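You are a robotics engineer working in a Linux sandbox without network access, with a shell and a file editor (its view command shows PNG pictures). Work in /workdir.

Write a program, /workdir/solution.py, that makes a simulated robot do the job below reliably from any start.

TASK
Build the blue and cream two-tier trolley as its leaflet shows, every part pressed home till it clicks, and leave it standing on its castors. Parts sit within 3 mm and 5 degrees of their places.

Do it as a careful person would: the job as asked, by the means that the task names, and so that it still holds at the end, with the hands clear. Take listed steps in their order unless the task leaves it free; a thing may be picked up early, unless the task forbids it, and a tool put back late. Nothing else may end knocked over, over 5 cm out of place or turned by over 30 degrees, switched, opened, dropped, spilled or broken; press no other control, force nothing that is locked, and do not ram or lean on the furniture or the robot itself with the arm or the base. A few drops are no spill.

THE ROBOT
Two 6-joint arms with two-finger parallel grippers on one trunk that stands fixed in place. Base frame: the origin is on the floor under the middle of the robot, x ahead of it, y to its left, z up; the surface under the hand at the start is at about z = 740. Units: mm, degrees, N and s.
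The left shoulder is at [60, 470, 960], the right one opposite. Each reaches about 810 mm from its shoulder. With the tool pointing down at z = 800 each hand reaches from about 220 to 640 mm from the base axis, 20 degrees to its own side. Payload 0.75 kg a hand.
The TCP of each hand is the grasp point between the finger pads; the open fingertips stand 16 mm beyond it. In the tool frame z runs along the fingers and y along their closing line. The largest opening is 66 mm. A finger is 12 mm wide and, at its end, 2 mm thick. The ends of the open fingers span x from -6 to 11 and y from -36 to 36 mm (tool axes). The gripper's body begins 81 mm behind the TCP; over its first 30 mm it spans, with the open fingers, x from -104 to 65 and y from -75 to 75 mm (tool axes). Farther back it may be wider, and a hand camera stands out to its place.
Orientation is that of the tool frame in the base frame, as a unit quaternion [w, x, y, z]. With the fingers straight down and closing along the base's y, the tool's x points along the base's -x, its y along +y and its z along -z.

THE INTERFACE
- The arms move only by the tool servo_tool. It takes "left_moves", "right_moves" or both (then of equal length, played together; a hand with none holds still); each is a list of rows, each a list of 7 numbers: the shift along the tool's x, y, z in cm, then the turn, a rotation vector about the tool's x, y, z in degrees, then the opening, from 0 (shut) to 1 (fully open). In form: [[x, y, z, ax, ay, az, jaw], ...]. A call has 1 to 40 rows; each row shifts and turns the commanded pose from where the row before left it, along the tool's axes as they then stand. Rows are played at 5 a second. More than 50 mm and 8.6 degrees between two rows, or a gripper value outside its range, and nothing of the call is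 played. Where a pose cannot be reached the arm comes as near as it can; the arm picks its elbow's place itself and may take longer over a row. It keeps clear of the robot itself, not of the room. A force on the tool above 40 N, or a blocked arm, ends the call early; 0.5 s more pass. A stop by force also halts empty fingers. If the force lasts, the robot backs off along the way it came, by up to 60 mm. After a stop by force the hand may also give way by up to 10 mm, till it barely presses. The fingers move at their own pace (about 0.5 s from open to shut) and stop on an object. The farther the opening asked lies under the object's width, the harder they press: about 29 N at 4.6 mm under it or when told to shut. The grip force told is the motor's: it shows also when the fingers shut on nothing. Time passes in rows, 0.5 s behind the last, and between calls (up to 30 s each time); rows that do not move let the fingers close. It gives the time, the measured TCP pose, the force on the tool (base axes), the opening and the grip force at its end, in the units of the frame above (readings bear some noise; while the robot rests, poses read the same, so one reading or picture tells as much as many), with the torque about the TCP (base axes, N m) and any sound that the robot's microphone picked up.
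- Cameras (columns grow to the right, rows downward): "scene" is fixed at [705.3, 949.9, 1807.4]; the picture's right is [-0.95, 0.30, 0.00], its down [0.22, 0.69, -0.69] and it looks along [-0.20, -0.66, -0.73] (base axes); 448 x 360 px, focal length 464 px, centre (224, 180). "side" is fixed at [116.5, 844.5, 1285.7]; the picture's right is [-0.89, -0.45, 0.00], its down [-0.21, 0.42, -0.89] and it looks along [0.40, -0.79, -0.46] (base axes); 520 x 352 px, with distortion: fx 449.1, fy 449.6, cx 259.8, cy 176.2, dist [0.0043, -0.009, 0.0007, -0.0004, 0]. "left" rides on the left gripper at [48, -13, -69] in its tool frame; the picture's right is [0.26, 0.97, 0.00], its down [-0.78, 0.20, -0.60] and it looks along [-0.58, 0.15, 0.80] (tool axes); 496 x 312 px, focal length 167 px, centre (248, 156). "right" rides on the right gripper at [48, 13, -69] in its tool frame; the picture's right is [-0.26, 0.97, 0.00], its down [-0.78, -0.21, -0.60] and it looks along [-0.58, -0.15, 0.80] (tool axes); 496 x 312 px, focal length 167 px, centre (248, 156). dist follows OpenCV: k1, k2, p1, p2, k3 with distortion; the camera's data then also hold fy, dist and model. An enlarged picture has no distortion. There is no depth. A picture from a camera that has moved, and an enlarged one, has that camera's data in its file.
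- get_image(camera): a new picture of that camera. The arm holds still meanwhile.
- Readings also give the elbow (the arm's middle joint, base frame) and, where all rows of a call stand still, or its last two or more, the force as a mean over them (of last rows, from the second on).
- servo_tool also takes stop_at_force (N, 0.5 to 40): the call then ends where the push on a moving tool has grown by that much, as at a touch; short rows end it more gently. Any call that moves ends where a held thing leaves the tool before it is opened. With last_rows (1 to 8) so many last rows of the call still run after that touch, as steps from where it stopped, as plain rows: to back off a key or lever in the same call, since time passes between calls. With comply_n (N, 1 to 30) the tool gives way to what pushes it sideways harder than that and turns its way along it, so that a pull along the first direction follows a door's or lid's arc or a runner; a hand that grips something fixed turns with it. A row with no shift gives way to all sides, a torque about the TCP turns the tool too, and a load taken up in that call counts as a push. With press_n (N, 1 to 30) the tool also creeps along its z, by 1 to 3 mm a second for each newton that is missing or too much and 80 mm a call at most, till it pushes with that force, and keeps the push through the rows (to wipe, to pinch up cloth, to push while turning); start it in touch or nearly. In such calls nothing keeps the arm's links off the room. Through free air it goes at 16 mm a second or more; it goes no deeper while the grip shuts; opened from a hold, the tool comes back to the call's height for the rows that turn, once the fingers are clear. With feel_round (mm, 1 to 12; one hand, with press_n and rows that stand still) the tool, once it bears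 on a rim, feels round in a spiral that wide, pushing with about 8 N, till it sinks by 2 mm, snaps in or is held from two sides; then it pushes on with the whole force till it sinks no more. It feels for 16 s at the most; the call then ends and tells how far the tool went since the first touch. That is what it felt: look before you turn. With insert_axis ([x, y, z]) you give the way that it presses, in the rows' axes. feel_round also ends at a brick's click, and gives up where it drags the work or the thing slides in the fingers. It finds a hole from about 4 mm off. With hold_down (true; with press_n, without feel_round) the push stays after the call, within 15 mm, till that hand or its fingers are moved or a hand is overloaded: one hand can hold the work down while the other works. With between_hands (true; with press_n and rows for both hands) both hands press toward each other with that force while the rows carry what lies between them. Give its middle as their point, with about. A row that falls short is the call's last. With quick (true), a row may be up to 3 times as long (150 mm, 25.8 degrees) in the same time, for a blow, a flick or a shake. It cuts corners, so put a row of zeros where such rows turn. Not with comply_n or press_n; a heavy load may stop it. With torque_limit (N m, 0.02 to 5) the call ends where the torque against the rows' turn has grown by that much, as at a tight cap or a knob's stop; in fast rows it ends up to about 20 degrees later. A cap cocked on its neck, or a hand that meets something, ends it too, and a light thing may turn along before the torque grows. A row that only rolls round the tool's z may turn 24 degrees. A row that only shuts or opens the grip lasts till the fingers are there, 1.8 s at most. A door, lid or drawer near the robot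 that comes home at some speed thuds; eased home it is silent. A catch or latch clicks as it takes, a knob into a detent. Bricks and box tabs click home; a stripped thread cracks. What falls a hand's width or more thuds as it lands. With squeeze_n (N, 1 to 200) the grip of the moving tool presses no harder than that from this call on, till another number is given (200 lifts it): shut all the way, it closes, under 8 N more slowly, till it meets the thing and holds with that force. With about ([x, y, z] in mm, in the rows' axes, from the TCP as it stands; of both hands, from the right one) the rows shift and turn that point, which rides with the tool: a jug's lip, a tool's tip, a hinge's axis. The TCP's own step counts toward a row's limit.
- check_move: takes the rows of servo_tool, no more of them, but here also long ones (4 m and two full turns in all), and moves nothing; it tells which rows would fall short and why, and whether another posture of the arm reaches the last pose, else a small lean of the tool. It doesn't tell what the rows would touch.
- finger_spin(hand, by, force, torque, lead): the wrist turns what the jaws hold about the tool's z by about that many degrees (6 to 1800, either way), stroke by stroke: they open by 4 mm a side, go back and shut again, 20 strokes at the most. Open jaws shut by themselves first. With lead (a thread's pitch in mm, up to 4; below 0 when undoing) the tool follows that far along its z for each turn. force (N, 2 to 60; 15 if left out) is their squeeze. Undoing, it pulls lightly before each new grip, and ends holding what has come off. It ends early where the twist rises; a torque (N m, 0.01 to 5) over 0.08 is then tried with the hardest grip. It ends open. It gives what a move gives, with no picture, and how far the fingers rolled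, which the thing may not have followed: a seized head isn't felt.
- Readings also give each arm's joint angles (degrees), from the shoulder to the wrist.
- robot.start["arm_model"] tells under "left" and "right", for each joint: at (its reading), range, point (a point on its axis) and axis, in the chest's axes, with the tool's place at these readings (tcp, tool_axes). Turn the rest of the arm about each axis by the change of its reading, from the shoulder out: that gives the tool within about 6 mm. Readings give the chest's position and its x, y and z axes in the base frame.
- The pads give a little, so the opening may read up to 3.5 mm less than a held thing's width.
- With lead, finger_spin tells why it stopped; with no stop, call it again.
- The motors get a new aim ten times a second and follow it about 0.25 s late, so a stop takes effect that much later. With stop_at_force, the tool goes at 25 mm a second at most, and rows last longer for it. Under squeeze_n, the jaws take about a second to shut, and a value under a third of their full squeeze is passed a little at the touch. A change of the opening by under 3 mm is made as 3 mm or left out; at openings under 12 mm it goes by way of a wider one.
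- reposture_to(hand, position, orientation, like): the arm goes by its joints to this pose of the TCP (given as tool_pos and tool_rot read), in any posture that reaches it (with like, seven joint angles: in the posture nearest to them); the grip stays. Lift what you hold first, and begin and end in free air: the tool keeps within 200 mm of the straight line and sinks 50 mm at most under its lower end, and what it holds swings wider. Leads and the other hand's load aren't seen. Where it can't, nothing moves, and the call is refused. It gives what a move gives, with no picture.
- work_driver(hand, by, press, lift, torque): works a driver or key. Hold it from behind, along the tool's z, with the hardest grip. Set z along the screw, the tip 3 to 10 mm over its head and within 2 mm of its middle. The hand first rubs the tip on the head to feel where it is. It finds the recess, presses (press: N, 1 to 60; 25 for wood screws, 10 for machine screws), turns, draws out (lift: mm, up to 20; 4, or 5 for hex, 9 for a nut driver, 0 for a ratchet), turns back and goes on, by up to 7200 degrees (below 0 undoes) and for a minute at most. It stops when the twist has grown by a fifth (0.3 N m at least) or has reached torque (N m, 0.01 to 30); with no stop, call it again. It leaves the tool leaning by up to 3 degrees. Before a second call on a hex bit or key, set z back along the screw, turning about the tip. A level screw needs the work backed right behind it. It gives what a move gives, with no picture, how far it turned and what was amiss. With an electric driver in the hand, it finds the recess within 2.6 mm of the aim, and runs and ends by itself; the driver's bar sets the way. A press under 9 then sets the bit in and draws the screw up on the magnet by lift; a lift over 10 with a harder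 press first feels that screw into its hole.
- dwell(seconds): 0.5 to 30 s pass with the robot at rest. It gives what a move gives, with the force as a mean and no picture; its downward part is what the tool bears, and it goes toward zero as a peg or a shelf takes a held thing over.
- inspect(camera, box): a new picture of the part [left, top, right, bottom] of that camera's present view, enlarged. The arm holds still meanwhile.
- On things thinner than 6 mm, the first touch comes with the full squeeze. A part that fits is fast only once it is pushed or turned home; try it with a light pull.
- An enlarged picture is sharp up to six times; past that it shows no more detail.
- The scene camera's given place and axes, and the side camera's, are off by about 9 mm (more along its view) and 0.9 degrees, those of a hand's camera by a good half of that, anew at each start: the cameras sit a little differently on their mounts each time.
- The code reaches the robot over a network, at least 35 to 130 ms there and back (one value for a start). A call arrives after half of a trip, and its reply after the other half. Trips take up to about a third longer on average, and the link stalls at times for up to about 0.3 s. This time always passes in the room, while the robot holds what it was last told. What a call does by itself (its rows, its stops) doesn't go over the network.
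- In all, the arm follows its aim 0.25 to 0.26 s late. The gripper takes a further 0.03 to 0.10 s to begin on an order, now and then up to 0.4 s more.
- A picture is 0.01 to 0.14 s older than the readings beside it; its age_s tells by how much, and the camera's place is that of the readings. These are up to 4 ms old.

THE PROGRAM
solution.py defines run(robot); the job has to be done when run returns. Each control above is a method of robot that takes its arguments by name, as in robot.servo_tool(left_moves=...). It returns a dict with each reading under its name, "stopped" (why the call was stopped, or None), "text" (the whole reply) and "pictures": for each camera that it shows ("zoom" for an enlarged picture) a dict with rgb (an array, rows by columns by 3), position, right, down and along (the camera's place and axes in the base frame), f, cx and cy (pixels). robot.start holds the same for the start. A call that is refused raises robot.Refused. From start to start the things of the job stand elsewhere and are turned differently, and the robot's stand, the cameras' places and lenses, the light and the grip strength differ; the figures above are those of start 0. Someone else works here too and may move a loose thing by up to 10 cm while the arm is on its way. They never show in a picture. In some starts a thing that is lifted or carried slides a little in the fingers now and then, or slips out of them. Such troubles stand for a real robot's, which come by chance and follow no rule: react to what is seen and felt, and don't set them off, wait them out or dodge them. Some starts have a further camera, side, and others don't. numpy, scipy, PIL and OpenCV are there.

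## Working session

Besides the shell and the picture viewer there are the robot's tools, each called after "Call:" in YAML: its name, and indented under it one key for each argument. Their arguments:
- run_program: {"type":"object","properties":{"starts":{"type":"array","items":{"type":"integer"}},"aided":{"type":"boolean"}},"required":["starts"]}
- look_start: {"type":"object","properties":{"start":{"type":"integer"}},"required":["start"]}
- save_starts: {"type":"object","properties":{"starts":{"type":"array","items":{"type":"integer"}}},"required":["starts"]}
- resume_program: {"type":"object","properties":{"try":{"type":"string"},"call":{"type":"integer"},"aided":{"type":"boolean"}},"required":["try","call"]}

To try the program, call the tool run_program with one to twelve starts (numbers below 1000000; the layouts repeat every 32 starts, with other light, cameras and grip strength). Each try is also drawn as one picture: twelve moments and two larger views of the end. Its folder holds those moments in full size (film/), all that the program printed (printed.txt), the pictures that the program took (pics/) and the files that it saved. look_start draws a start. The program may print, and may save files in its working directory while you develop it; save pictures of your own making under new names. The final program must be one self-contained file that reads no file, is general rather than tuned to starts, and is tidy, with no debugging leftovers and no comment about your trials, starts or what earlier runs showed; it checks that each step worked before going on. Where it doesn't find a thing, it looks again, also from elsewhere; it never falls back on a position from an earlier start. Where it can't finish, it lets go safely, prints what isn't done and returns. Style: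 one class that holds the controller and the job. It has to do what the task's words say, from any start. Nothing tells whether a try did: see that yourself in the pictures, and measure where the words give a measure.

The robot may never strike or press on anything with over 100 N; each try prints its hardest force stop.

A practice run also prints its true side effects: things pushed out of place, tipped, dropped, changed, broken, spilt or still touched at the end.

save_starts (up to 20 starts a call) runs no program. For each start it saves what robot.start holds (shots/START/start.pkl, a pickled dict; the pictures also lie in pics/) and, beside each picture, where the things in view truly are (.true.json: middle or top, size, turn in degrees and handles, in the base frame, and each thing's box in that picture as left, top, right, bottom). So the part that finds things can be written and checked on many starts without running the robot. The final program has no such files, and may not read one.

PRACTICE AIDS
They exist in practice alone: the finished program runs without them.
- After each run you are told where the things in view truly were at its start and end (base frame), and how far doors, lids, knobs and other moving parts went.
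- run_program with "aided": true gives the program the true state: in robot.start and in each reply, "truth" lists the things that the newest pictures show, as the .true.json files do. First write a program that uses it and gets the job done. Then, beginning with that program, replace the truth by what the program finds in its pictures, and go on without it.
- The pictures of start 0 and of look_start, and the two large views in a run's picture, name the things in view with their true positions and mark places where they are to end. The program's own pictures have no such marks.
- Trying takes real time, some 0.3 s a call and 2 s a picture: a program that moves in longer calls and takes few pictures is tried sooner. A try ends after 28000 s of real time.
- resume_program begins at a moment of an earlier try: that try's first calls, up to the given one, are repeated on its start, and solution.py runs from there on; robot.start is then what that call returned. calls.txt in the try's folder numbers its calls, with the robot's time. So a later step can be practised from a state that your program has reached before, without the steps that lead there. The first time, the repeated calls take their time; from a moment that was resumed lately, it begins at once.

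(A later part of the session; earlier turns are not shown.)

```bash
cd /workdir && cat src/50_control.py
```

```text
class TrolleyBuilder:
    """The controller of both arms and the job."""

    def __init__(self, robot):
        self.robot, self.reading = robot, robot.start
        self.arms = {hand: Record(
            shoulder=np.add(robot.start["arm_model"][hand]["point"][1], robot.start["chest position"]),
            offsets=np.zeros(6), base=np.eye(4), eye=camera_mount(hand), command=None, sense=np.ones(6),
            opening=OPENING, hold=None, inside=None, load=np.zeros((0, 4)),
            gain=np.ones(3, np.float32)) for hand in HANDS}
        self.focal = robot.start["pictures"]["left"]["f"]
        self.solids, self.trays, self.parts = {"platform": box(np.eye(4), PLATFORM)}, {}, {}
        self.fitted = {kind: set() for kind in SHAPES}
        for hand, arm in self.arms.items():
            arm.base = shift(arm.shoulder)
            self.solids[hand] = box(shift(arm.shoulder - 100 * Z), [200, 200, 260])
        self.snaps = 0
        self.random = np.random.default_rng(0)

    # ------------------------------------------------------------ readings and kinematics

    def call(self, control, **arguments):
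        self.reading = getattr(self.robot, control)(**arguments)
        for line in self.reading["text"].splitlines():
            if line.startswith("heard"):
                self.snaps += line.count("snap") + line.count("click")
        return not self.reading["stopped"]

    def joints(self, hand):
        """The joint readings, sharpened by the finer reading of the tool's place."""
        q = np.delete(self.reading[hand + "_joint angles"], 2) * JOINT_SIGN[hand]
        miss = self.reading[hand + "_tool_pos"] - self.arms[hand].shoulder - chain(q)[2][:3, 3]
        return q + np.linalg.pinv(jacobian(q, np.zeros(3)), 1e-2) @ miss

    def forward(self, hand, q):
        arm = self.arms[hand]
        return arm.base @ chain(q + arm.offsets)[2]

    def pose(self, hand):
        return self.forward(hand, self.joints(hand))

    def width(self, hand):
        return self.reading[hand + "_grip_width"]

    def inverse(self, hand, T, near=None):
        """Joint angles for tool poses, with the wrist nearest to a posture; nan where there are none."""
        arm = self.arms[hand]
        near = self.joints(hand) if near is None else near
        both = np.array([unchain(inv(arm.base) @ T, flip) - arm.offsets for flip in (1, -1)])
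        both[~allowed(both)] = np.nan
        way = np.nan_to_num(np.abs(both - near).sum(-1), nan=np.inf)
        return np.where((way[0] <= way[1])[..., None], both[0], both[1])

    # ------------------------------------------------------------ room

    def body(self, hand, q, opening=None, load=None):
        """Centres and radii of the spheres that cover the forearm, the hand and its load."""
        arm = self.arms[hand]
        spheres = np.r_[hand_spheres(hand, self.width(hand) if opening is None else opening),
                        arm.load if load is None else load]
        elbow, wrist, T = chain(q + arm.offsets)
        along = np.linspace(0, 1, 7)[:, None]
        forearm = place(arm.base, wrist[..., None, :] * (1 - along) + elbow[..., None, :] * along)
        return (np.concatenate([place(arm.base @ T, spheres[:, :3]), forearm], -2),
                np.r_[spheres[:, 3], np.full(7, 45)])

    def room(self, hand, q, opening=None, load=None, ignore=()):
        """The gap that each posture leaves to the table, the things on it and the other arm."""
        gap = np.full(len(q), -np.inf)
        valid = ~np.isnan(q).any(-1)
        if not valid.any():
            return gap
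        centres, radii = self.body(hand, q[valid], opening, load)
        least = np.full(centres.shape[:2], 100.0) if "table" in ignore else centres[..., 2] - TABLE + 3
        low, high = centres.min(0), centres.max(0)
        for name, solid in self.solids.items():
            close = box_distance(solid, (low + high) / 2) - norm(high - low) / 2 - radii < 30
            if name not in ignore and close.any():
                least[:, close] = np.minimum(least[:, close], box_distance(solid, centres[:, close]))
        if "arm" not in ignore:
            others, sizes = self.body(OTHER[hand], self.joints(OTHER[hand]))
            apart, index = cKDTree(others).query(centres[:, ::3], distance_upper_bound=150)
            least[:, ::3] = np.minimum(least[:, ::3], apart - np.r_[sizes, 0][index] - 25)
        gap[valid] = np.minimum((least - radii).min(-1), 30)
        return gap

    def way_room(self, hand, a, b, margin):
        """Whether the straight way between two postures is free; its ends may be tighter."""
        steps = int(np.abs((b - a) * [3, 3, 2, 1, 1, 0.7]).max() / 4) + 3
        gap = self.room(hand, np.linspace(a, b, steps))
        ramp = np.arange(steps) * 2.0
        return (gap >= np.minimum(margin, np.minimum(gap[0] + ramp, gap[-1] + ramp[::-1]) - 2)).all()

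    def route(self, hand, goal, margin=12):
        """Postures that lead to the goal through free air."""
        start = self.joints(hand)
        if self.way_room(hand, start, goal, margin):
            return [goal]
        ends = []
        for q in (start, goal):
            T = self.forward(hand, q)
            moves = [shift(Z * up) @ T @ shift(-Z * back) for up, back in product((0, 50, 120, 220), (0, 60, 140))]
            options = np.r_[self.inverse(hand, np.array(moves[1:]), q), [self.home(hand)],
                            q + self.random.normal(size=(20, 6)) * [15, 15, 15, 20, 25, 20] - [0, 20, 0, 0, 0, 0]]
            options = options[allowed(options) & (np.abs(options[:, 4]) > 10) & (self.room(hand, options) > margin)]
            ends.append([q] + [via for via in options if self.way_room(hand, q, via, margin)])
        pairs = sorted(product(*ends), key=lambda p: norm(np.diff([start, *p, goal], axis=0)).sum())
        for a, b in pairs[1:200]:
            if self.way_room(hand, a, b, margin):
                return [q for q in (a, b) if q is not start and q is not goal] + [goal]
        raise RuntimeError(f"no free way for the {hand} arm")

    def effort(self, hand, ways):
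        """The strain of following each way, a row of tool poses, with the better bend of the wrist."""
        arm = self.arms[hand]
        return np.min([strain(unchain(inv(arm.base) @ ways, flip) - arm.offsets).max(-1) for flip in (1, -1)], 0)

    def plan(self, hand, ways, cost=0, margin=0, **room):
        """The best of several ways, each a row of tool poses, that the arm can follow; or None."""
        arm = self.arms[hand]
        q = np.concatenate([unchain(inv(arm.base) @ ways, flip) - arm.offsets for flip in (1, -1)])
        cost = (np.tile(cost + np.zeros(len(ways)), 2) + strain(q).max(1)
                + 0.02 * np.abs(q[:, 0] - self.joints(hand)).sum(1))
        cost[np.isnan(cost) | (np.abs(q - np.roll(q, 1, 1))[:, 1:] > 50).any((1, 2))] = np.inf
        order, best = np.argsort(cost)[:np.isfinite(cost).sum()], None
        for some in np.array_split(order, len(order) * q.shape[1] // 150 + 1):
            if len(some) == 0 or (best and cost[some[0]] > best.cost):
                break
            gap = self.room(hand, q[some].reshape(-1, 6), **room).reshape(len(some), -1).min(1) - margin
            total = np.where(gap > 0, cost[some] + 20 * np.exp(-np.abs(gap) / 3), np.inf)
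            i = some[total.argmin()]
            if total.min() < (best.cost if best else np.inf):
                best = Record(hand=hand, index=i % len(ways), poses=ways[i % len(ways)], q=q[i], cost=total.min())
        return best

    # ------------------------------------------------------------ motion

    @staticmethod
    def home(hand):
        return np.array([-15.0 * SIDE[hand], -25, 105, 0, 85, 0])

    def swing(self, hand, q):
        """Goes straight through joint space, and so learns again what the arm is commanded to."""
        arm = self.arms[hand]
        sense = np.tanh((q - self.joints(hand)) / 0.3)
        command = command_for(q, sense)
        T = chain(command)[2]
        done = self.call("reposture_to", hand=hand, position=(T[:3, 3] + arm.shoulder).tolist(),
                         orientation=np.roll(Rotation.from_matrix(T[:3, :3]).as_quat(), 1).tolist(),
                         like=np.insert(command * JOINT_SIGN[hand], 2, 0).tolist())
        arm.command, arm.sense = command if done else None, sense
        return done

    def travel(self, hand, goal):
        """Takes the hand through free air to a posture. False if something stopped it."""
        pending, refusals = self.route(hand, goal), 0
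        while pending:
            try:
                if not self.swing(hand, pending[0]):
                    return False
                pending.pop(0)
            except self.robot.Refused:
                refusals += 1
                if refusals > 6:
                    raise RuntimeError(f"the {hand} arm refuses its way")
                start = self.joints(hand)
                share = min((0.5, 0.35, 0.65), key=lambda s: abs(start[4] + s * (pending[0] - start)[4]) < 12)
                pending.insert(0, start + share * (pending[0] - start))
        return True

    def park(self, hand):
        if np.abs(self.joints(hand) - self.home(hand)).max() > 5:
            self.travel(hand, self.home(hand))

    def play(self, commands, **options):
        """Plays equally long lists of joint commands, each from the arm's present one. False if stopped."""
        q = np.array([[self.arms[hand].command, *commands[hand]] for hand in commands])
        needed = np.r_[True, (np.abs(np.diff(q, axis=1))[..., :3] > 0.1).any((0, 2))] | (np.arange(q.shape[1]) % 2 == 0)
        needed[-1] = True
        aims = chain(q[:, needed])[2]
        steps = inv(aims[:, :-1]) @ aims[:, 1:]
        turns = norm(rotvec(steps[..., :3, :3].reshape(-1, 3, 3))).reshape(steps.shape[:2])
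        parts = np.maximum(turns / 5, norm(steps[..., :3, 3]) / 25).max(0).astype(int) + 1
        rows = {}
        for hand, moves in zip(commands, steps):
            pieces = [np.r_[[np.eye(4)], between(np.eye(4), move, n)] for move, n in zip(moves, parts)]
            moves = np.concatenate([inv(p[:-1]) @ p[1:] for p in pieces] + [[np.eye(4)] * 2])
            rows[hand] = np.c_[moves[:, :3, 3] / 10, rotvec(moves[:, :3, :3]),
                               np.full(len(moves), self.arms[hand].opening / OPENING)].tolist()
        done = all(self.call("servo_tool", **{h + "_moves": rows[h][first:first + 40] for h in rows}, **options)
                   for first in range(0, parts.sum() + 2, 40))
        for hand in commands:
            self.arms[hand].command = commands[hand][-1] if done else None
        return done

    def follow(self, paths, forces=None, point=None, **options):
        """Takes one or both hands through equally long lists of poses. False if the call was stopped.

        With forces, a point of the tool exerts one of them at each pose. Wherever a joint turns
        round, a row of its own first takes up the joint's friction.
        """
        commands = {}
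        for hand, poses in paths.items():
            arm, q = self.arms[hand], self.joints(hand)
            if arm.command is None:
                self.swing(hand, q)
            last, drift = arm.command, np.clip(arm.command - command_for(q, arm.sense), -1.5, 1.5)
            commands[hand] = []
            for i, T in enumerate(poses):
                goal = min((unchain(inv(arm.base) @ T, flip) - arm.offsets for flip in (1, -1)),
                           key=lambda option: np.abs(option - q).sum())
                self.expect(not np.isnan(goal).any(), f"a pose is out of the {hand} arm's reach")
                sense = np.where(np.abs(goal - q) > STILL, np.sign(goal - q), arm.sense)
                load = 0 if forces is None else torques(goal + arm.offsets, point, forces[i])
                before, after = command_for(goal, arm.sense, load) + drift, command_for(goal, sense, load) + drift
                commands[hand] += [last + after - before, after]
                last, q, arm.sense = after, goal, sense
        return self.play(commands, **options)

    def glide(self, goals, step=10, **options):
        """Moves one or both hands along straight lines, by about step mm a row."""
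        ways = [inv(self.pose(hand)) @ T for hand, T in goals.items()]
        n = int(max(max(norm(T[:3, 3]) / step, norm(rotvec(T[:3, :3])) / 4) for T in ways)) + 1
        return self.follow({hand: between(self.pose(hand), T, n) for hand, T in goals.items()}, **options)

    def eased(self, hand, T, point, weights):
        """A pose that brings a point of the tool to its place at T, and spares the stiff joints a reversal.

        The weights tell how many mm a degree about each of the tool's axes is worth.
        """
        q = self.joints(hand)
        moves = inv(self.pose(hand)) @ np.r_[self.forward(hand, q + 0.01 * np.eye(6)), [T]]
        effects = np.c_[place(moves, point) - point, rotvec(moves[:, :3, :3]) * weights]
        options = []
        for free in product((1, 0), repeat=3):
            J = effects[:6].T / 0.01 * [*free, 1, 1, 1]
            change = np.linalg.solve(J.T @ J + 0.02 * np.eye(6), J.T @ effects[6])
            turned = (change * self.arms[hand].sense < -STILL)[:3]
            options.append((norm(J @ change - effects[6]) ** 2 + turned @ [0.4, 1.2, 1.2], change))
        return self.forward(hand, q + min(options, key=lambda option: option[0])[1])

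    def creep(self, hand, poses, point, weights=0.6):
        """Takes a point of the tool through close poses, with a fresh reading before each."""
        return all(self.follow({hand: [self.eased(hand, T, point, weights)]}, comply_n=30) for T in poses)

    def settle(self, hand, T, point=np.zeros(3), tolerance=0.4, weights=0.6):
        """Glides to a pose in free air and corrects what is left over. False if it doesn't get there."""
        def miss():
            return norm(place(self.pose(hand), point) - place(T, point))

        if miss() > 4 and not self.glide({hand: T}, 6, comply_n=30):
            return False
        for _ in range(5):
            if not tolerance < miss() < 15 or not self.creep(hand, [T], point, weights):
                break
        return miss() < 3

    def grip(self, hands, opening, **options):
        """Opens or shuts the fingers of a hand, or of several, to an opening in mm."""
        hands = [hands] if hands in HANDS else hands
        for hand in hands:
            self.arms[hand].opening = opening
        self.call("servo_tool", **{h + "_moves": [[0] * 6 + [opening / OPENING]] * 2 for h in hands}, **options)

    # ------------------------------------------------------------ looking

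    def picture(self, hand, target=None, size=None):
        """A picture from a hand; with a target, enlarged to take in size mm around it."""
        self.call("dwell", seconds=0.5)
        q = self.joints(hand)
        T = self.forward(hand, q) @ self.arms[hand].eye
        if target is None:
            reply = self.robot.get_image(camera=hand)
        else:
            p = place(inv(T), target)
            half = IMAGE_SIZE / 2 * np.clip(size * self.focal / p[2] / IMAGE_SIZE[1], 1 / 6, 1)
            middle = np.clip(IMAGE_SIZE / 2 + self.focal * p[:2] / p[2], half, IMAGE_SIZE - half)
            reply = self.robot.inspect(camera=hand, box=[int(v) for v in (*middle - half, *middle + half)])
        shot = reply["pictures"][hand if target is None else "zoom"]
        return Record(rgb=shot["rgb"] * self.arms[hand].gain, f=shot["f"], centre=np.array([shot["cx"], shot["cy"]]),
                      T=T, q=q, hand=hand, fingers=[(self.pose(each), self.width(each)) for each in HANDS])

    def covered(self, view, names=()):
        """The pixels that show a finger or one of the named solids."""
        mask = np.zeros(view.rgb.shape[:2], np.uint8)
        for (tool, opening), side, sections in product(view.fingers, (1, -1), zip(FINGER, FINGER[1:])):
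            points = place(tool, [[x, side * (opening / 2 + y), z] for z, *span, thick in sections
                                  for x, y in product(span, (-1, thick))])
            if place(inv(view.T), points)[:, 2].max() > 40:
                paint(mask, project(view, points))
        for name in set(names) & set(self.solids):
            ends = corners(self.solids[name], 1)
            points = (ends[:, None, None] + (ends[:, None] - ends[:, None, None]) * np.linspace(0, 1, 12)[:, None])
            points = points.reshape(-1, 3)
            points = points[place(inv(view.T), points)[:, 2] > 40]
            if len(points):
                paint(mask, project(view, points))
        return mask > 0

    def hidden(self, hand, eyes, target, ignore=()):
        """Whether a solid or the other hand stands between each eye and the target."""
        way = unit(eyes - target)[:, None] * np.arange(10, 150, 5)[:, None] + target
        centres, radii = self.body(OTHER[hand], self.joints(OTHER[hand]), load=np.zeros((0, 4)))
        blocked = (norm(way[:, :, None] - centres) < radii).any((1, 2))
        for name, solid in self.solids.items():
            if name not in ignore:
                blocked |= (box_distance(solid, way) < 4).any(1)
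        return blocked

    def viewpoint(self, hand, target, distance, direction=Z, ignore=(), avoid=()):
        """A free posture whose camera sees the target from about that direction and distance."""
        arm = self.arms[hand]
        bearing = heading(target - arm.shoulder)
        yaw, tilt, roll, far = grid(range(-90, 91, 30), (-30, -15, 0, 15, 30, 45, 60), (-60, -30, 0, 30, 60),
                                    (1, 1.3, 1.7))
        R = pointing(bearing + yaw, tilt, roll)
        sight = R @ unit([-0.25, 0.08 * SIDE[hand], 0.97])
        eyes = target - sight * (distance * far)[:, None]
        q = self.inverse(hand, frame(R, eyes - R @ arm.eye[:3, 3]))
        cost = (np.degrees(np.arccos(np.clip(-sight @ unit(direction), -1, 1))) + 50 * (far - 1)
                + 0.04 * np.abs(q - self.joints(hand)).sum(1) + 0.08 * np.abs(q[:, 3]) + 200 * (np.abs(q[:, 4]) < 15))
        for view in avoid:
            cost += 90 * np.clip(1 - norm(unit(view.T[:3, 3] - target) + sight) / 0.65, 0, 1)
        order = np.argsort(cost)[:np.isfinite(cost).sum()]
        for some in np.array_split(order, len(order) // 40 + 1):
            good = some[(self.room(hand, q[some]) > 20) & ~self.hidden(hand, eyes[some], target, ignore)]
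            if len(good):
                return q[good[0]]
        return None

    def look(self, hand, target, distance, size=None, **wishes):
        """Goes to a viewpoint and takes a picture there; None if there is none."""
        q = self.viewpoint(hand, np.asarray(target, float), distance, **wishes)
        if q is None:
            return None
        self.travel(hand, q)
        return self.picture(hand, target if size else None, size)
```

```bash
cd /workdir && cat src/60_survey.py
```

```text
    # ------------------------------------------------------------ calibration

    def sight_blue_tray(self):
        """The rough pose of the blue tray, which lies upside down."""
        plane = frame(about(2, 90) @ about(0, 180), [0, 0, TABLE + TRAY[2]])
        for y, hand in product((0, 150, -150), HANDS):
            view = self.look(hand, [450, y, TABLE], 380, direction=[-0.5, 0.3 * SIDE[hand], 1])
            found = None
            if view:
                _, _, stats, middles = cv2.connectedComponentsWithStats((blueness(view.rgb) > 0).astype(np.uint8))
                for blob in 1 + np.argsort(-stats[1:, 4])[:2]:
                    found = found or find_pattern(view, plane @ shift([*onto(view, plane, middles[[blob]])[0], 0]))
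            self.park(hand)
            if found and len(found.points) > 50:
                return level(found.T, TABLE + TRAY[2])
        raise RuntimeError("the blue tray is not to be seen")

    def pattern_views(self, hand, tray):
        """Sightings of the tray's pattern from many postures."""
        arm, s, sightings = self.arms[hand], SIDE[hand], []
        for yaw, tilt, roll, distance in CALIBRATION_VIEWS:
            R = pointing(s * yaw, tilt, s * roll)
            eye = tray[:3, 3] + [-30, 50 * s, 0] - distance * R @ unit([-0.15, 0, 1])
            T = frame(R, eye - R @ arm.eye[:3, 3])
            T[2, 3] = max(T[2, 3], TABLE + 130)
            q = self.inverse(hand, shift(unit(arm.shoulder - T[:3, 3]) * np.arange(0, 200, 10)[:, None]) @ T)
            q = q[(q[:, 2] > 38) & (np.abs(q[:, 4]) > 12) & (self.room(hand, q) > 25)]
            if len(q) and self.travel(hand, q[0]):
                found = find_pattern(self.picture(hand), tray)
                if found and len(found.points) > 35 and found.lead > 1.5:
                    sightings.append(found)
        self.park(hand)
        return sightings

    def calibrate(self):
        """Fits joint offsets, shoulder places and camera mounts to views of the blue tray."""
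        for _ in range(3):
            tray = self.sight_blue_tray()
            self.solids["blue"] = tray_box(tray)
            self.solids["leaflet"] = box(shift([tray[0, 3] + 200, 0, TABLE]), [200, 2000, 700])
            sightings = {hand: self.pattern_views(hand, tray) for hand in HANDS}
            if min(map(len, sightings.values())) < 7:
                continue

            def model(x, hand):
                x = x[3:21] if hand == "left" else x[21:]
                return x[:6], shift(self.arms[hand].shoulder) @ twist(x[6:12]), camera_mount(hand) @ twist(x[12:])

            def moved(x):
                return tray @ shift([*x[:2], 0]) @ turn(2, x[2])

            def misses(x):
                result = []
                for hand in HANDS:
                    offsets, base, eye = model(x, hand)
                    by_arm = base @ chain(np.array([f.view.q for f in sightings[hand]]) + offsets)[2]
                    by_sight = moved(x) @ np.array([inv(f.T) @ f.view.T for f in sightings[hand]]) @ inv(eye)
                    miss = inv(by_sight) @ by_arm
                    result.append(np.c_[miss[:, :3, 3], 4 * rotvec(miss[:, :3, :3])])
                return np.concatenate(result)

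            prior = np.repeat([0.08, 0.08, 1.0, 0.04, 0.6, 0.08], 3)
            x = fit(lambda x: misses(x).ravel(), np.zeros(39), np.r_[0, 0, 0, prior, prior],
                    (200, 50, 10, 4, 2, 1.5, 1.5))
            if (np.abs(misses(x)).max(1) < 1.5).mean() > 0.8:
                for hand, arm in self.arms.items():
                    arm.offsets, arm.base, arm.eye = model(x, hand)
                    self.balance(hand, sightings[hand])
                self.note("cal", [len(s) for s in sightings.values()], np.sqrt((misses(x) ** 2).mean(0)), np.abs(misses(x)).max(), moved(x)[:3, 3])
                self.set_tray("blue", moved(x))
                return [found.view for hand in HANDS for found in sightings[hand]]
        raise RuntimeError("the arms could not be calibrated")

    def balance(self, hand, sightings):
        """Takes a camera's colour cast from the blue tray, and brings the sightings' views up to date."""
        arm, colours = self.arms[hand], []
        for found in sightings:
            beside = place(found.T, flat(found.points + PITCH / 2)[np.abs(found.points).max(1) < 60])
            u, v = np.clip(project(found.view, beside).astype(int), 0, IMAGE_SIZE - 1).T
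            colours.append(found.view.rgb[v, u])
        colour = np.median(np.vstack(colours), 0)
        arm.gain = (TRAY_BLUE * colour[1] / colour).astype(np.float32)
        for view in (found.view for found in sightings):
            view.rgb, view.T = view.rgb * arm.gain, self.forward(hand, view.q) @ arm.eye
            view.fingers = [(self.forward(hand, view.q), OPENING)]

    def set_tray(self, name, T):
        self.trays[name] = T
        self.solids[name] = tray_box(T)
        if name == "blue":
            for corner in self.fitted["castor"]:
                self.solids[f"castor {corner}"] = box(T @ shift(SOCKETS[corner] - Z * 18), [44, 44, 35])
            for corner in self.fitted["tube"]:
                self.solids[f"tube {corner}"] = box(T @ shift(SOCKETS[corner] + Z * 105), [16, 16, 182])

    def note(self, *what):
        pass

    # ------------------------------------------------------------ the table from above

    def layers(self, views, plane, extent, hide=()):
        """The views laid on a plane at 2 mm a pixel; nan where one doesn't show the plane well."""
        u, v = np.meshgrid(*(np.arange(-e, e, 2.0) for e in extent))
        points, result = place(plane, np.stack([u, v, 0 * u], -1)), []
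        for view in views:
            marked = Record(**{**vars(view), "rgb": np.dstack([view.rgb, self.covered(view, hide)]).astype(np.float32)})
            image, seen = rectify(marked, plane, extent, 0.5)
            sight = view.T[:3, 3] - points
            seen &= (image[..., 3] == 0) & (sight @ plane[:3, 2] > 0.55 * norm(sight))
            result.append(np.where(seen[..., None], image[..., :3], np.float32(np.nan)))
        return np.array(result), points

    def chart(self, views, height, hide=()):
        """The table from above, sharp at a height: the median of the views, and each pixel's place."""
        layers, points = self.layers(views, shift([500, 0, TABLE + height]), (300, 760), hide)
        count = np.isfinite(layers[..., 0]).sum(0)
        median = np.take_along_axis(np.sort(layers, 0), (np.maximum(count, 1) - 1)[None, ..., None] // 2, 0)[0]
        return Record(rgb=np.nan_to_num(median), points=points, count=count)

    def scan(self, again=0):
        """Pictures of the whole table from above; each time again from other places."""
        views = []
        for hand in HANDS:
            self.open(hand)
            for x, y in ((340, 100), (340, 380), (560, 450), (600, 200)):
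                target = np.array([x, y * SIDE[hand], TABLE]) + min(again, 1) * self.random.normal(size=3) * [40, 60, 0]
                views.append(self.look(hand, target, 300, ignore=self.solids))
            self.park(hand)
        return [view for view in views if view]

    def open(self, hand):
        if self.width(hand) < OPENING - 6:
            self.grip(hand, OPENING)

    def find_leaflet(self, views):
        """Puts the leaflet, which stands behind the blue tray, among the solids."""
        chart, tray = self.chart(views, 0, ["blue"]), self.trays["blue"][:3, 3]
        red, green, _ = hues(chart.rgb, 0.5)
        paper = ((np.abs(red) < 0.1) & (np.abs(green) < 0.16) & (chart.count > 0)).astype(np.uint8)
        paper = cv2.morphologyEx(paper, cv2.MORPH_OPEN, np.ones((9, 4))) > 0
        paper &= (chart.points[..., 0] > tray[0]) & (np.abs(chart.points[..., 1] - tray[1]) < 160)
        rows = np.flatnonzero(paper.any(1))
        if len(rows) < 40:
            return
        x, y, _ = chart.points[rows, paper.argmax(1)[rows]].T
        a, b = fit(lambda p: x - np.median(x) - p[0] - p[1] * (y - tray[1]) / 100, [0, 0], [0, 0], (30, 10, 5, 3, 3))
        foot = frame(about(2, -np.degrees(np.arctan(b / 100))), [np.median(x) + a - 2, tray[1], TABLE])
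        along = np.arange(-350, 350, 2.0)
        u, v = ((place(foot, np.c_[0 * along + 10, along, 0 * along]) - chart.points[0, 0])[:, :2] / 2).astype(int).T
        wood = np.convolve(red[np.clip(v, 0, len(red) - 1), np.clip(u, 0, red.shape[1] - 1)] > 0.13, np.ones(7), "same") > 6
        low, high = along[wood & (along < -100)].max(initial=-350), along[wood & (along > 100)].min(initial=350)
        foot = foot @ shift(Y * (low + high) / 2)

        def blur(lean):
            face = foot @ turn(1, lean - 90) @ shift(X * 90)
            light = self.layers(views, face, (70, 140))[0].sum(-1)
            light = light[np.isfinite(light).mean((1, 2)) > 0.1]
            light /= np.nanmedian(light, (1, 2), keepdims=True)
            return np.nanmean(np.abs(light[:, None] - light))

        lean = min(range(4, 36, 2), key=blur) - 2
        self.solids["leaflet"] = box(foot @ turn(1, lean) @ shift([100, 0, 150]), [200, high - low, 380])
        self.note("leaflet", foot[:3, 3], heading(foot[:3, 0]), high - low, lean)

    def find_blocks(self, views):
        """Puts the wooden blocks among the solids; each shows a row of four holes."""
        for name, (pitch, size) in BLOCKS.items():
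            chart = self.chart(views, size[2])
            red, _, light = hues(chart.rgb, 1.2)
            dark = 1 - light / cv2.morphologyEx(light, cv2.MORPH_CLOSE, np.ones((11, 11)))
            dark *= cv2.erode((red > 0.12).astype(np.uint8), np.ones((9, 9)))
            dark = np.minimum(dark, 0.3)

            def holes(yaw):
                spots = sum(bar(4, 4, yaw, 60, (k * pitch / 2, 0)) for k in (-1.5, -0.5, 0.5, 1.5))
                ground = bar(size[0] / 2 - 4, size[1] / 2 - 4, yaw, 60)
                return spots / spots.sum() - 2 * ground / ground.sum()

            score, yaw = best_turns(dark, holes, range(0, 180, 3))
            at = np.unravel_index(score.argmax(), score.shape)
            self.note(name, score[at], chart.points[at], yaw[at])
            if score[at] > 0.06:
                self.solids[name] = box(frame(about(2, yaw[at]), chart.points[at] - Z * size[2] / 2), size)

    def find_tubes(self, views, height):
        """Poses of the tubes that lie at a height; z points away from the robot."""
        chart = self.chart(views, height, ["blue", "cream", "leaflet"])
        cream = (creamness(chart.rgb) + 1) / 2 * (chart.count > 0)

        def tube(yaw):
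            core = bar(TUBE_LENGTH / 2, 5, yaw, 54)
            rim = bar(TUBE_LENGTH / 2 + 12, 15, yaw, 54) - bar(TUBE_LENGTH / 2 + 2, 8, yaw, 54)
            return core / core.sum() - 1.5 * rim / rim.sum()

        score, yaw = best_turns(cream.astype(np.float32), tube, range(-90, 90, 2))
        tubes = []
        while score.max() > 0.45:
            at = np.unravel_index(score.argmax(), score.shape)
            T = frame(about(2, yaw[at]) @ about(1, 90), chart.points[at]) @ shift(-MIDDLE["tube"])
            self.note("tube", score[at], chart.points[at], yaw[at])
            score[box_distance(part_box("tube", T @ shift(-Z * 60)), chart.points) < 8] = 0
            score[box_distance(part_box("tube", T @ shift(Z * 60)), chart.points) < 8] = 0
            tubes.append(T)
        return tubes

    def find_cream_tray(self, views):
        """Looks for the cream tray on the table. True if it was found."""
        chart = self.chart(views, 10, ["blue", "leaflet"])
        cream = cv2.blur(creamness(chart.rgb) * (chart.count > 0), (70, 70))
        for _ in range(3):
            point = chart.points[np.unravel_index(cream.argmax(), cream.shape)]
            if self.locate_tray("cream", shift([*point[:2], TABLE]), self.nearer(point)):
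                return True
            cream[norm(chart.points - point) < 150] = -1
        return False

    def find_blue_things(self, views):
        """Lists the small blue things on the table, with a guess at their kind."""
        for name in [name for name, part in self.parts.items() if part.kind != "tube"]:
            self.forget(name)
        chart = self.chart(views, 10, ["blue", "cream", "leaflet"])
        blue = cv2.morphologyEx((blueness(chart.rgb) > 0).astype(np.uint8), cv2.MORPH_OPEN, np.ones((3, 3)))
        count, labels = cv2.connectedComponents(blue)
        for blob in (labels == label for label in range(1, count)):
            area, light = 4 * blob.sum(), np.median(chart.rgb[blob][:, 1])
            if 100 < area < 5000:
                self.register("castor" if area > 6.5 * light else "cap", chart.points[blob].mean(0))
                self.note("thing", chart.points[blob].mean(0), area, light)

    def find_table(self, views):
        """Finds the table's front and left edges, and keeps places well within them."""
        chart = self.chart(views, 0)
        wood = cv2.morphologyEx((hues(chart.rgb, 1)[0] > 0.13).astype(np.uint8), cv2.MORPH_OPEN, np.ones((7, 7)))
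        x, y = chart.points[0, :, 0], chart.points[:, 0, 1]
        front = np.median(x[wood[np.abs(y) < 300].argmax(1)])
        left = np.median(y[::-1][wood[::-1, (x > front + 10) & (x < front + 200)].argmax(0)])
        self.spots = flat(grid(np.arange(front + 35, 620, 10), np.arange(-400, left - 40, 10)).T, TABLE)
        self.note("table", front, left)

    def register(self, kind, point, T=None):
        """Puts a loose part on the list and among the solids."""
        name = next(name for name in (f"part {i}" for i in range(999)) if name not in self.parts)
        self.parts[name] = Record(kind=kind, point=point, T=T, views=[])
        size = [44, 44, 104] if kind == "castor" else [24, 24, 40]
        self.solids[name] = box(shift([*point[:2], TABLE]), size) if T is None else part_box(kind, T)
        return name

    def forget(self, name):
        del self.parts[name], self.solids[name]

    def survey(self):
        views = self.calibrate() + self.scan()
        self.find_leaflet(views)
        self.find_blocks(views)
        self.find_blue_things(views)
        self.find_cream_tray(views)
        self.park("right")
        self.list_tubes(views)
        self.find_table(views)

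    def list_tubes(self, views):
        tubes = self.find_tubes(views, TUBE_REST_HEIGHT)[:4]
        for T in tubes:
            self.register("tube", place(T, MIDDLE["tube"]), T)
        middle = np.mean([place(T, MIDDLE["tube"]) for T in tubes], 0)
        rest = frame(about(2, np.median([heading(T[:3, 2]) for T in tubes])), [*middle[:2], TABLE])
        self.solids["rest"] = box(rest, [150, 190, 8])
        for x in (55, -55):
            self.solids[f"rail {x}"] = box(rest @ shift(X * x), [21, 184, 48])

    def nearer(self, point):
        """The hand whose shoulder is nearer to a point."""
        return min(HANDS, key=lambda hand: norm(point - self.arms[hand].shoulder))

    def locate_tray(self, name, guess, hand, views=2):
        """Measures a tray that lies level at about the guess. True if its pattern was seen."""
        floor = shift(Z * FLOOR * (guess[2, 2] > 0))
        poses, seen = [], []
        for _ in range(views + 2):
            view = self.look(hand, guess[:3, 3], 230, ignore=[name], avoid=seen)
            if view is None:
                break
            seen.append(view)
            found = find_pattern(view, guess @ floor)
            if found and len(found.points) > 35 and found.lead > 1:
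                self.note("tray", name, len(found.points), found.T[:3, 3], found.T[:3, 2], heading(found.T[:3, 0]))
                guess = level(found.T, guess[2, 3])
                poses.append(guess)
            if len(poses) == views:
                break
        if poses:
            self.set_tray(name, between(poses[0], poses[-1], 2)[0])
        return bool(poses)

    # ------------------------------------------------------------ parts from close by

    def read(self, view, kind, hide=("blue",)):
        """Adds to a view what shows a part of that kind."""
        view.evidence = creamness(view.rgb, 0.145) if kind == "tube" else partness(view.rgb)
        view.covered = self.covered(view, hide)
        view.edges = edge_points(view.evidence, view.covered)
        return view

    def examine(self, name, hand):
        """Looks closely at a castor or cap. Its new name on the list, or None if nothing is there."""
        point = self.parts[name].point
        for _ in range(3):
            views = []
            for _ in range(3):
                view = self.look(hand, point, 160, size=120, avoid=views, ignore=[name])
                views += [self.read(view, "castor")] if view else []
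            self.forget(name)
            if not views:
                return None
            score, T, kind = max(((*match_part(views, kind, point, TABLE), kind) for kind in RESTS), key=lambda m: m[0])
            if score < 100:
                return None
            T = fit_outline(views, T, kind, [0.03] * 3 + [0.1] * 3)
            point, good = place(T, MIDDLE[kind]), agreement(views, T, kind) > 0.55
            self.note("examine", kind, score, agreement(views, T, kind), point, T[:3, 2], T[:3, 1])
            name = self.register(kind, point, T if good else None)
            if good:
                return name
        self.forget(name)
        return None

    def find(self, kind, hand):
        """The name of a castor or cap, as near to that hand as there is one, freshly measured."""
        def distance(name):
            return norm(self.parts[name].point - self.arms[hand].shoulder)

        for again in range(4):
            while names := [name for name, part in self.parts.items()
                            if part.kind == kind or again and part.T is None]:
                name = min(names, key=distance)
                looker = hand if distance(name) < 680 else self.nearer(self.parts[name].point)
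                self.park(OTHER[looker])
                name = self.examine(name, looker)
                if name and self.parts[name].kind == kind:
                    return name
            self.find_blue_things(self.scan(again))
        raise RuntimeError(f"no further {kind} is to be found")
```

```bash
cd /workdir && sed -n 1,215p src/70_handle.py
```

```text
    # ------------------------------------------------------------ taking and leaving

    def holds(self, hand):
        hold = self.arms[hand].hold
        return hold is not None and HOLDS[hold][1] < self.width(hand) < HOLDS[hold][2]

    def expect(self, condition, trouble):
        if not condition:
            raise RuntimeError(trouble)

    def carry(self, hand, posture):
        self.expect(self.travel(hand, posture) and self.holds(hand), f"the {hand} hand lost its load or met something")

    def close_in(self, ways, hold):
        """Takes the hands down the planned ways and shuts them."""
        for way in ways:
            self.expect(self.settle(way.hand, way.poses[-1], PAD, 0.6), "the fingers met something")
        self.grip([way.hand for way in ways], 0)
        for way in ways:
            self.arms[way.hand].hold = hold
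        self.note("took", hold, [self.width(way.hand) for way in ways])
        self.expect(all(self.holds(way.hand) for way in ways), f"the fingers missed the {hold}")

    def let_go(self, hands, back=45):
        """Opens the fingers of a hand, or of both, a little and draws them back."""
        hands = [hands] if hands in HANDS else hands
        self.grip(hands, HOLDS[self.arms[hands[0]].hold][0])
        for hand in hands:
            self.arms[hand].hold, self.arms[hand].load = None, np.zeros((0, 4))
        self.glide({hand: self.pose(hand) @ shift(-Z * back) for hand in hands})

    def plan_grasp(self, hand, name, hold, extra=0):
        poses, cost, inside = grasps(hold, self.parts[name].T)
        way = self.plan(hand, approach(poses), cost + extra, opening=HOLDS[hold][0], ignore=[name, "arm"])
        if way:
            way.hold, way.inside = hold, inside[way.index]
        return way

    def note_grip(self, way):
        """Notes how the part lies in the fingers, which have centred it between them."""
        arm, miss = self.arms[way.hand], inv(self.pose(way.hand)) @ way.poses[-1]
        arm.inside = frame(about(1, rotvec(miss[:3, :3])[1]), miss[:3, 3] * [1, 0, 1]) @ way.inside

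    def load_spheres(self, hand):
        arm = self.arms[hand]
        spheres = {"wheel": [[0, 0, 0, 39]], "stem": [[5, 0, 28, 28]], "hood": [[5, 0, 28, 28]], "cap": [[0, 0, 12, 14]],
                   "tube": [[0, 0, z, 11] for z in range(6, 180, 14)]}[arm.hold]
        arm.load = np.c_[place(arm.inside, np.array(spheres)[:, :3]), np.array(spheres)[:, 3]]

    def take(self, name, way):
        """Picks up a part by a planned way, if a last look shows it where it was."""
        hand, arm, part = way.hand, self.arms[way.hand], self.parts[name]
        self.park(OTHER[hand])
        self.grip(hand, HOLDS[way.hold][0])
        self.expect(self.travel(hand, way.q[0]), "the arm met something")
        view = self.read(self.picture(hand, part.point, 90), part.kind)
        self.note("last look", agreement([view], part.T, part.kind), way.cost, way.q[-1])
        self.expect(agreement([view], part.T, part.kind) > 0.3, f"the {part.kind} has moved")
        self.close_in([way], way.hold)
        self.note_grip(way)
        self.forget(name)
        self.expect(self.glide({hand: shift(Z * 55) @ self.pose(hand)}) and self.holds(hand), "the part slipped out")
        self.load_spheres(hand)

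    def hand_over(self, giver, hold, grips, extra, turns):
        """Passes a part to the other hand.

        The grips are tool poses in the part's axes, each with an extra cost; turns are ways to hold the part out.
        """
        taker, arm = OTHER[giver], self.arms[giver]
        x, y, index = grid((330, 380, 430), (-80, 0, 80), range(len(turns)))
        meetings = frame(turns[index.astype(int)], np.c_[x, y, 0 * x + TABLE + 170])
        cost = (self.effort(taker, approach(meetings[:, None] @ grips, (90, 0))) + extra).min(1) + np.abs(y) / 20
        self.park(taker)
        way = self.plan(giver, meetings[:, None] @ inv(arm.inside), cost, margin=15, ignore=["arm"])
        self.expect(way, "the hands can't meet")
        self.note("meet", meetings[way.index][:3, 3], meetings[way.index][:3, 2], way.cost, way.q[-1])
        self.carry(giver, way.q[0])
        self.grip(taker, HOLDS[hold][0])
        way = self.plan(taker, approach(self.pose(giver) @ arm.inside @ grips, (90, 0)), extra, ignore=["arm"])
        self.expect(way and self.travel(taker, way.q[0]), "the hands can't meet")
        self.note("taker", way.cost, way.q[-1])
        way.inside = inv(grips[way.index])
        self.settle(taker, self.pose(giver) @ arm.inside @ grips[way.index] @ shift(-Z * 30), PAD, 1.5)
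        way.poses[-1] = self.pose(giver) @ arm.inside @ grips[way.index]
        self.close_in([way], hold)
        way.poses[-1] = self.pose(giver) @ arm.inside @ grips[way.index]
        self.note("handed", (inv(self.pose(taker)) @ way.poses[-1])[:3, 3], rotvec((inv(self.pose(taker)) @ way.poses[-1])[:3, :3]))
        self.note_grip(way)
        self.let_go(giver, 80)
        self.load_spheres(taker)
        self.expect(self.holds(taker), "the part slipped out")

    def clearance(self, points, ignore=()):
        """How far points on the table are from the nearest solid."""
        return np.min([box_distance(solid, points + Z * up) for name, solid in self.solids.items()
                       for up in (3, 20, 50) if name not in ignore], 0)

    def lay_down(self, hand, taker):
        """Lays the castor or cap that a hand holds on a free place where the taker can get it well."""
        arm, shoulder = self.arms[hand], self.arms[taker].shoulder
        kind, hold = ("cap", "cap") if arm.hold == "cap" else ("castor", "stem")
        spots = self.spots[norm(self.spots - arm.shoulder) < 720]
        worth = (np.minimum(self.clearance(spots), 70) - np.maximum(norm(spots - shoulder) - 540, 0) / 3
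                 - np.maximum(norm(spots - arm.shoulder) - 560, 0) / 5 - norm(spots - self.pose(hand)[:3, 3]) / 30)
        spot, yaw = grid(np.argsort(-worth)[:120:3], range(0, 360, 20))
        base = frame(about(2, yaw), spots[spot.astype(int)])
        ends = place(base, [[-25, 0, 0], [22, 0, 0]])
        cost = 3 * np.maximum(30 - self.clearance(ends.reshape(-1, 3)).reshape(-1, 2).min(1), 0) - worth[spot.astype(int)]
        again = base[:, None] @ fingers(40 if kind == "cap" else -31, np.array([0, 180]), [-15 * (kind != "cap"), 0, 6])
        q = self.inverse(taker, again.reshape(-1, 4, 4), self.home(taker))
        free = self.room(taker, q, HOLDS[hold][0], np.zeros((0, 4)), ["arm", "table"]) > 6
        cost += np.minimum(np.where(free, strain(q), np.inf).reshape(-1, 2).min(1), 100)
        if arm.hold == "wheel":
            pitch = np.arange(-45, 46, 15)
            path = np.array([[-30, 0, 70], [-30, 0, 41], [-10, 0, 30], [7, 0, 20], [15, 0, 17.3]])
            moves, extra = shift(path) @ turn(1, pitch)[:, None], pitch ** 2 / 80
        else:
            R = np.array({"stem": [about(1, 59), about(1, 75)], "cap": [about(1, 90), about(1, 75)],
                          "hood": [about(2, 90) @ about(0, 45), about(2, -90) @ about(0, -45)]}[arm.hold])
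            T = frame(R) @ shift(-MIDDLE[kind])
            lowest = place(T, np.vstack(SHAPES[kind]))[..., 2].min(1)
            moves, extra = shift((np.array([50, 15, 1.5]) - lowest[:, None])[..., None] * Z) @ T[:, None], np.array([0, 5])
        ways = (base[:, None, None] @ moves @ inv(arm.inside)).reshape(-1, *moves.shape[1:])
        way = self.plan(hand, ways, (cost[:, None] + extra).ravel(), opening=HOLDS[arm.hold][0], load=np.zeros((0, 4)))
        self.expect(way, "there is no free place on the table")
        point = base[way.index // len(extra), :3, 3]
        self.note("lay", point, yaw[way.index // len(extra)], way.cost, way.q[-1])
        self.carry(hand, way.q[0])
        self.settle(hand, way.poses[1], tolerance=1.5)
        self.follow({hand: np.concatenate([between(a, b, 3) for a, b in zip(way.poses[1:], way.poses[2:])])})
        self.let_go(hand)
        self.register(kind, point + Z * 10)

    def shift_part(self, name, taker):
        """Moves a part, with whichever hand can, to where the taker can get it well."""
        part = self.parts[name]
        holds = ["cap"] if part.kind == "cap" else ["wheel"] * int(abs(part.T[2, 1]) < 0.6) + ["stem"] * int(slope(part.T) < 40)
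        ways = [way for way in (self.plan_grasp(hand, name, hold, 30 * (hold == "stem")) for hand in HANDS for hold in holds) if way]
        self.expect(ways, f"a {part.kind} can't be reached")
        way = min(ways, key=lambda way: way.cost)
        self.take(name, way)
        self.lay_down(way.hand, taker)

    def push(self, hand, T, point, steps=PUSHES):
        """Presses ever harder down on a point of the tool, which is to end at T. True if something clicked."""
        arm, snaps, q = self.arms[hand], self.snaps, self.joints(hand)
        self.swing(hand, q)
        load = torques(q + arm.offsets, point, -Z)
        sense, goal = np.clip(load / 0.08, -1, 1), place(T, point)
        aim = goal
        for force, *lean in steps:
            posture = self.inverse(hand, frame(rot([*lean, 0]) @ T[:3, :3], aim) @ shift(-point))
            if np.isnan(posture).any() or arm.command is None:
                break
            self.play({hand: [command_for(posture, sense, force * load)]})
            miss = place(self.pose(hand), point) - goal
            aim = aim - 0.6 * miss * [1, 1, 0]
            self.note("push", force, lean, miss, self.reading[hand + "_ft_force"])
            if self.snaps > snaps or miss[2] < -7 or norm(miss[:2]) > 10:
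                break
        self.swing(hand, self.joints(hand))
        return self.snaps > snaps

    def recheck(self, name, hand, move=False):
        """Measures a tray again from where the hand is; from elsewhere, if that shows too little."""
        tray = self.trays[name]
        floor = shift(Z * FLOOR * (tray[2, 2] > 0))
        found = not move and find_pattern(self.picture(hand), tray @ floor)
        moved = found and norm(place(found.T @ inv(floor), SOCKETS) - place(tray, SOCKETS)).max()
        self.note("recheck", name, found and (len(found.points), found.lead), moved)
        if found and len(found.points) > 25 and (moved < 8 or found.lead > 2.5):
            self.set_tray(name, level(found.T, tray[2, 3]))
        else:
            looker = hand if move else OTHER[hand]
            self.expect(self.locate_tray(name, tray, looker, 1), f"the {name} tray is not to be seen")
            self.park(looker)

    # ------------------------------------------------------------ the castors

    def socket(self, tray, corner, top):
        """The mouth of a socket, on the rim's side or on the underside."""
        return place(self.trays[tray], SOCKETS[corner] + Z * TRAY[2] * top)

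    def hook_ways(self, hand, mouth, kind, yaws):
        """Poses of a part on its way into a socket, from above it to home, for each yaw and way to lean.

        It leans along the arm, which is stiff that way and gives way sideways.
        """
        along, up, lean, _ = np.r_[[HOOKS[kind][0] + [0, 30, 0, 0]], HOOKS[kind], [[0, -SEAT[kind], 0, 0]]].T
        toward = unit((self.arms[hand].shoulder - mouth) * [1, 1, 0])
        return np.concatenate([frame(rot(np.outer(lean, np.cross(Z, ahead))), mouth + np.outer(along, ahead) + np.outer(up, Z))
                               @ turn(2, yaws)[:, None] for ahead in (toward, -toward)[:1 + (kind != "castor")]])

    def watch(self, hand, kind):
        """Has the other hand measure how a part has come to lie in the fingers."""
        arm, tool, views = self.arms[hand], self.pose(hand), []
        T = tool @ arm.inside
        side = tool[:3, 1] * np.sign(tool[:3, 1] @ (self.arms[OTHER[hand]].shoulder - T[:3, 3]))
        direction = unit((side + (0.4 if kind == "tube" else 1.5) * tool[:3, 2]) * [1, 1, 0]) + 0.6 * Z
        for _ in range(2):
            view = self.look(OTHER[hand], place(T, Z * 8), 180, 70, direction=direction, avoid=views, ignore=self.trays)
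            views += [self.read(view, kind, ())] if view else []
        self.park(OTHER[hand])
        self.expect(views, f"the {kind} can't be seen in the fingers")
        spin = turn(2, heading(arm.inside[1]) - 90)
        T, score = track(views, T @ spin, kind)
        self.note("watch", len(views), score, (inv(tool @ arm.inside @ spin) @ T)[:3, 3], rotvec((inv(tool @ arm.inside @ spin) @ T)[:3, :3]))
        for view in views: view.tube, view.was = T, tool @ arm.inside @ spin
        self.expect(score > 0.37, f"the {kind} isn't where it was in the fingers")
        arm.inside = inv(tool) @ T @ inv(spin)

    def insert(self, hand, kind, tray, corner, yaws):
        """Hooks the leaning part's low edge into a socket that faces up, rights the part and presses it home."""
        arm, top, hook = self.arms[hand], kind != "castor", HOOKS[kind]
```

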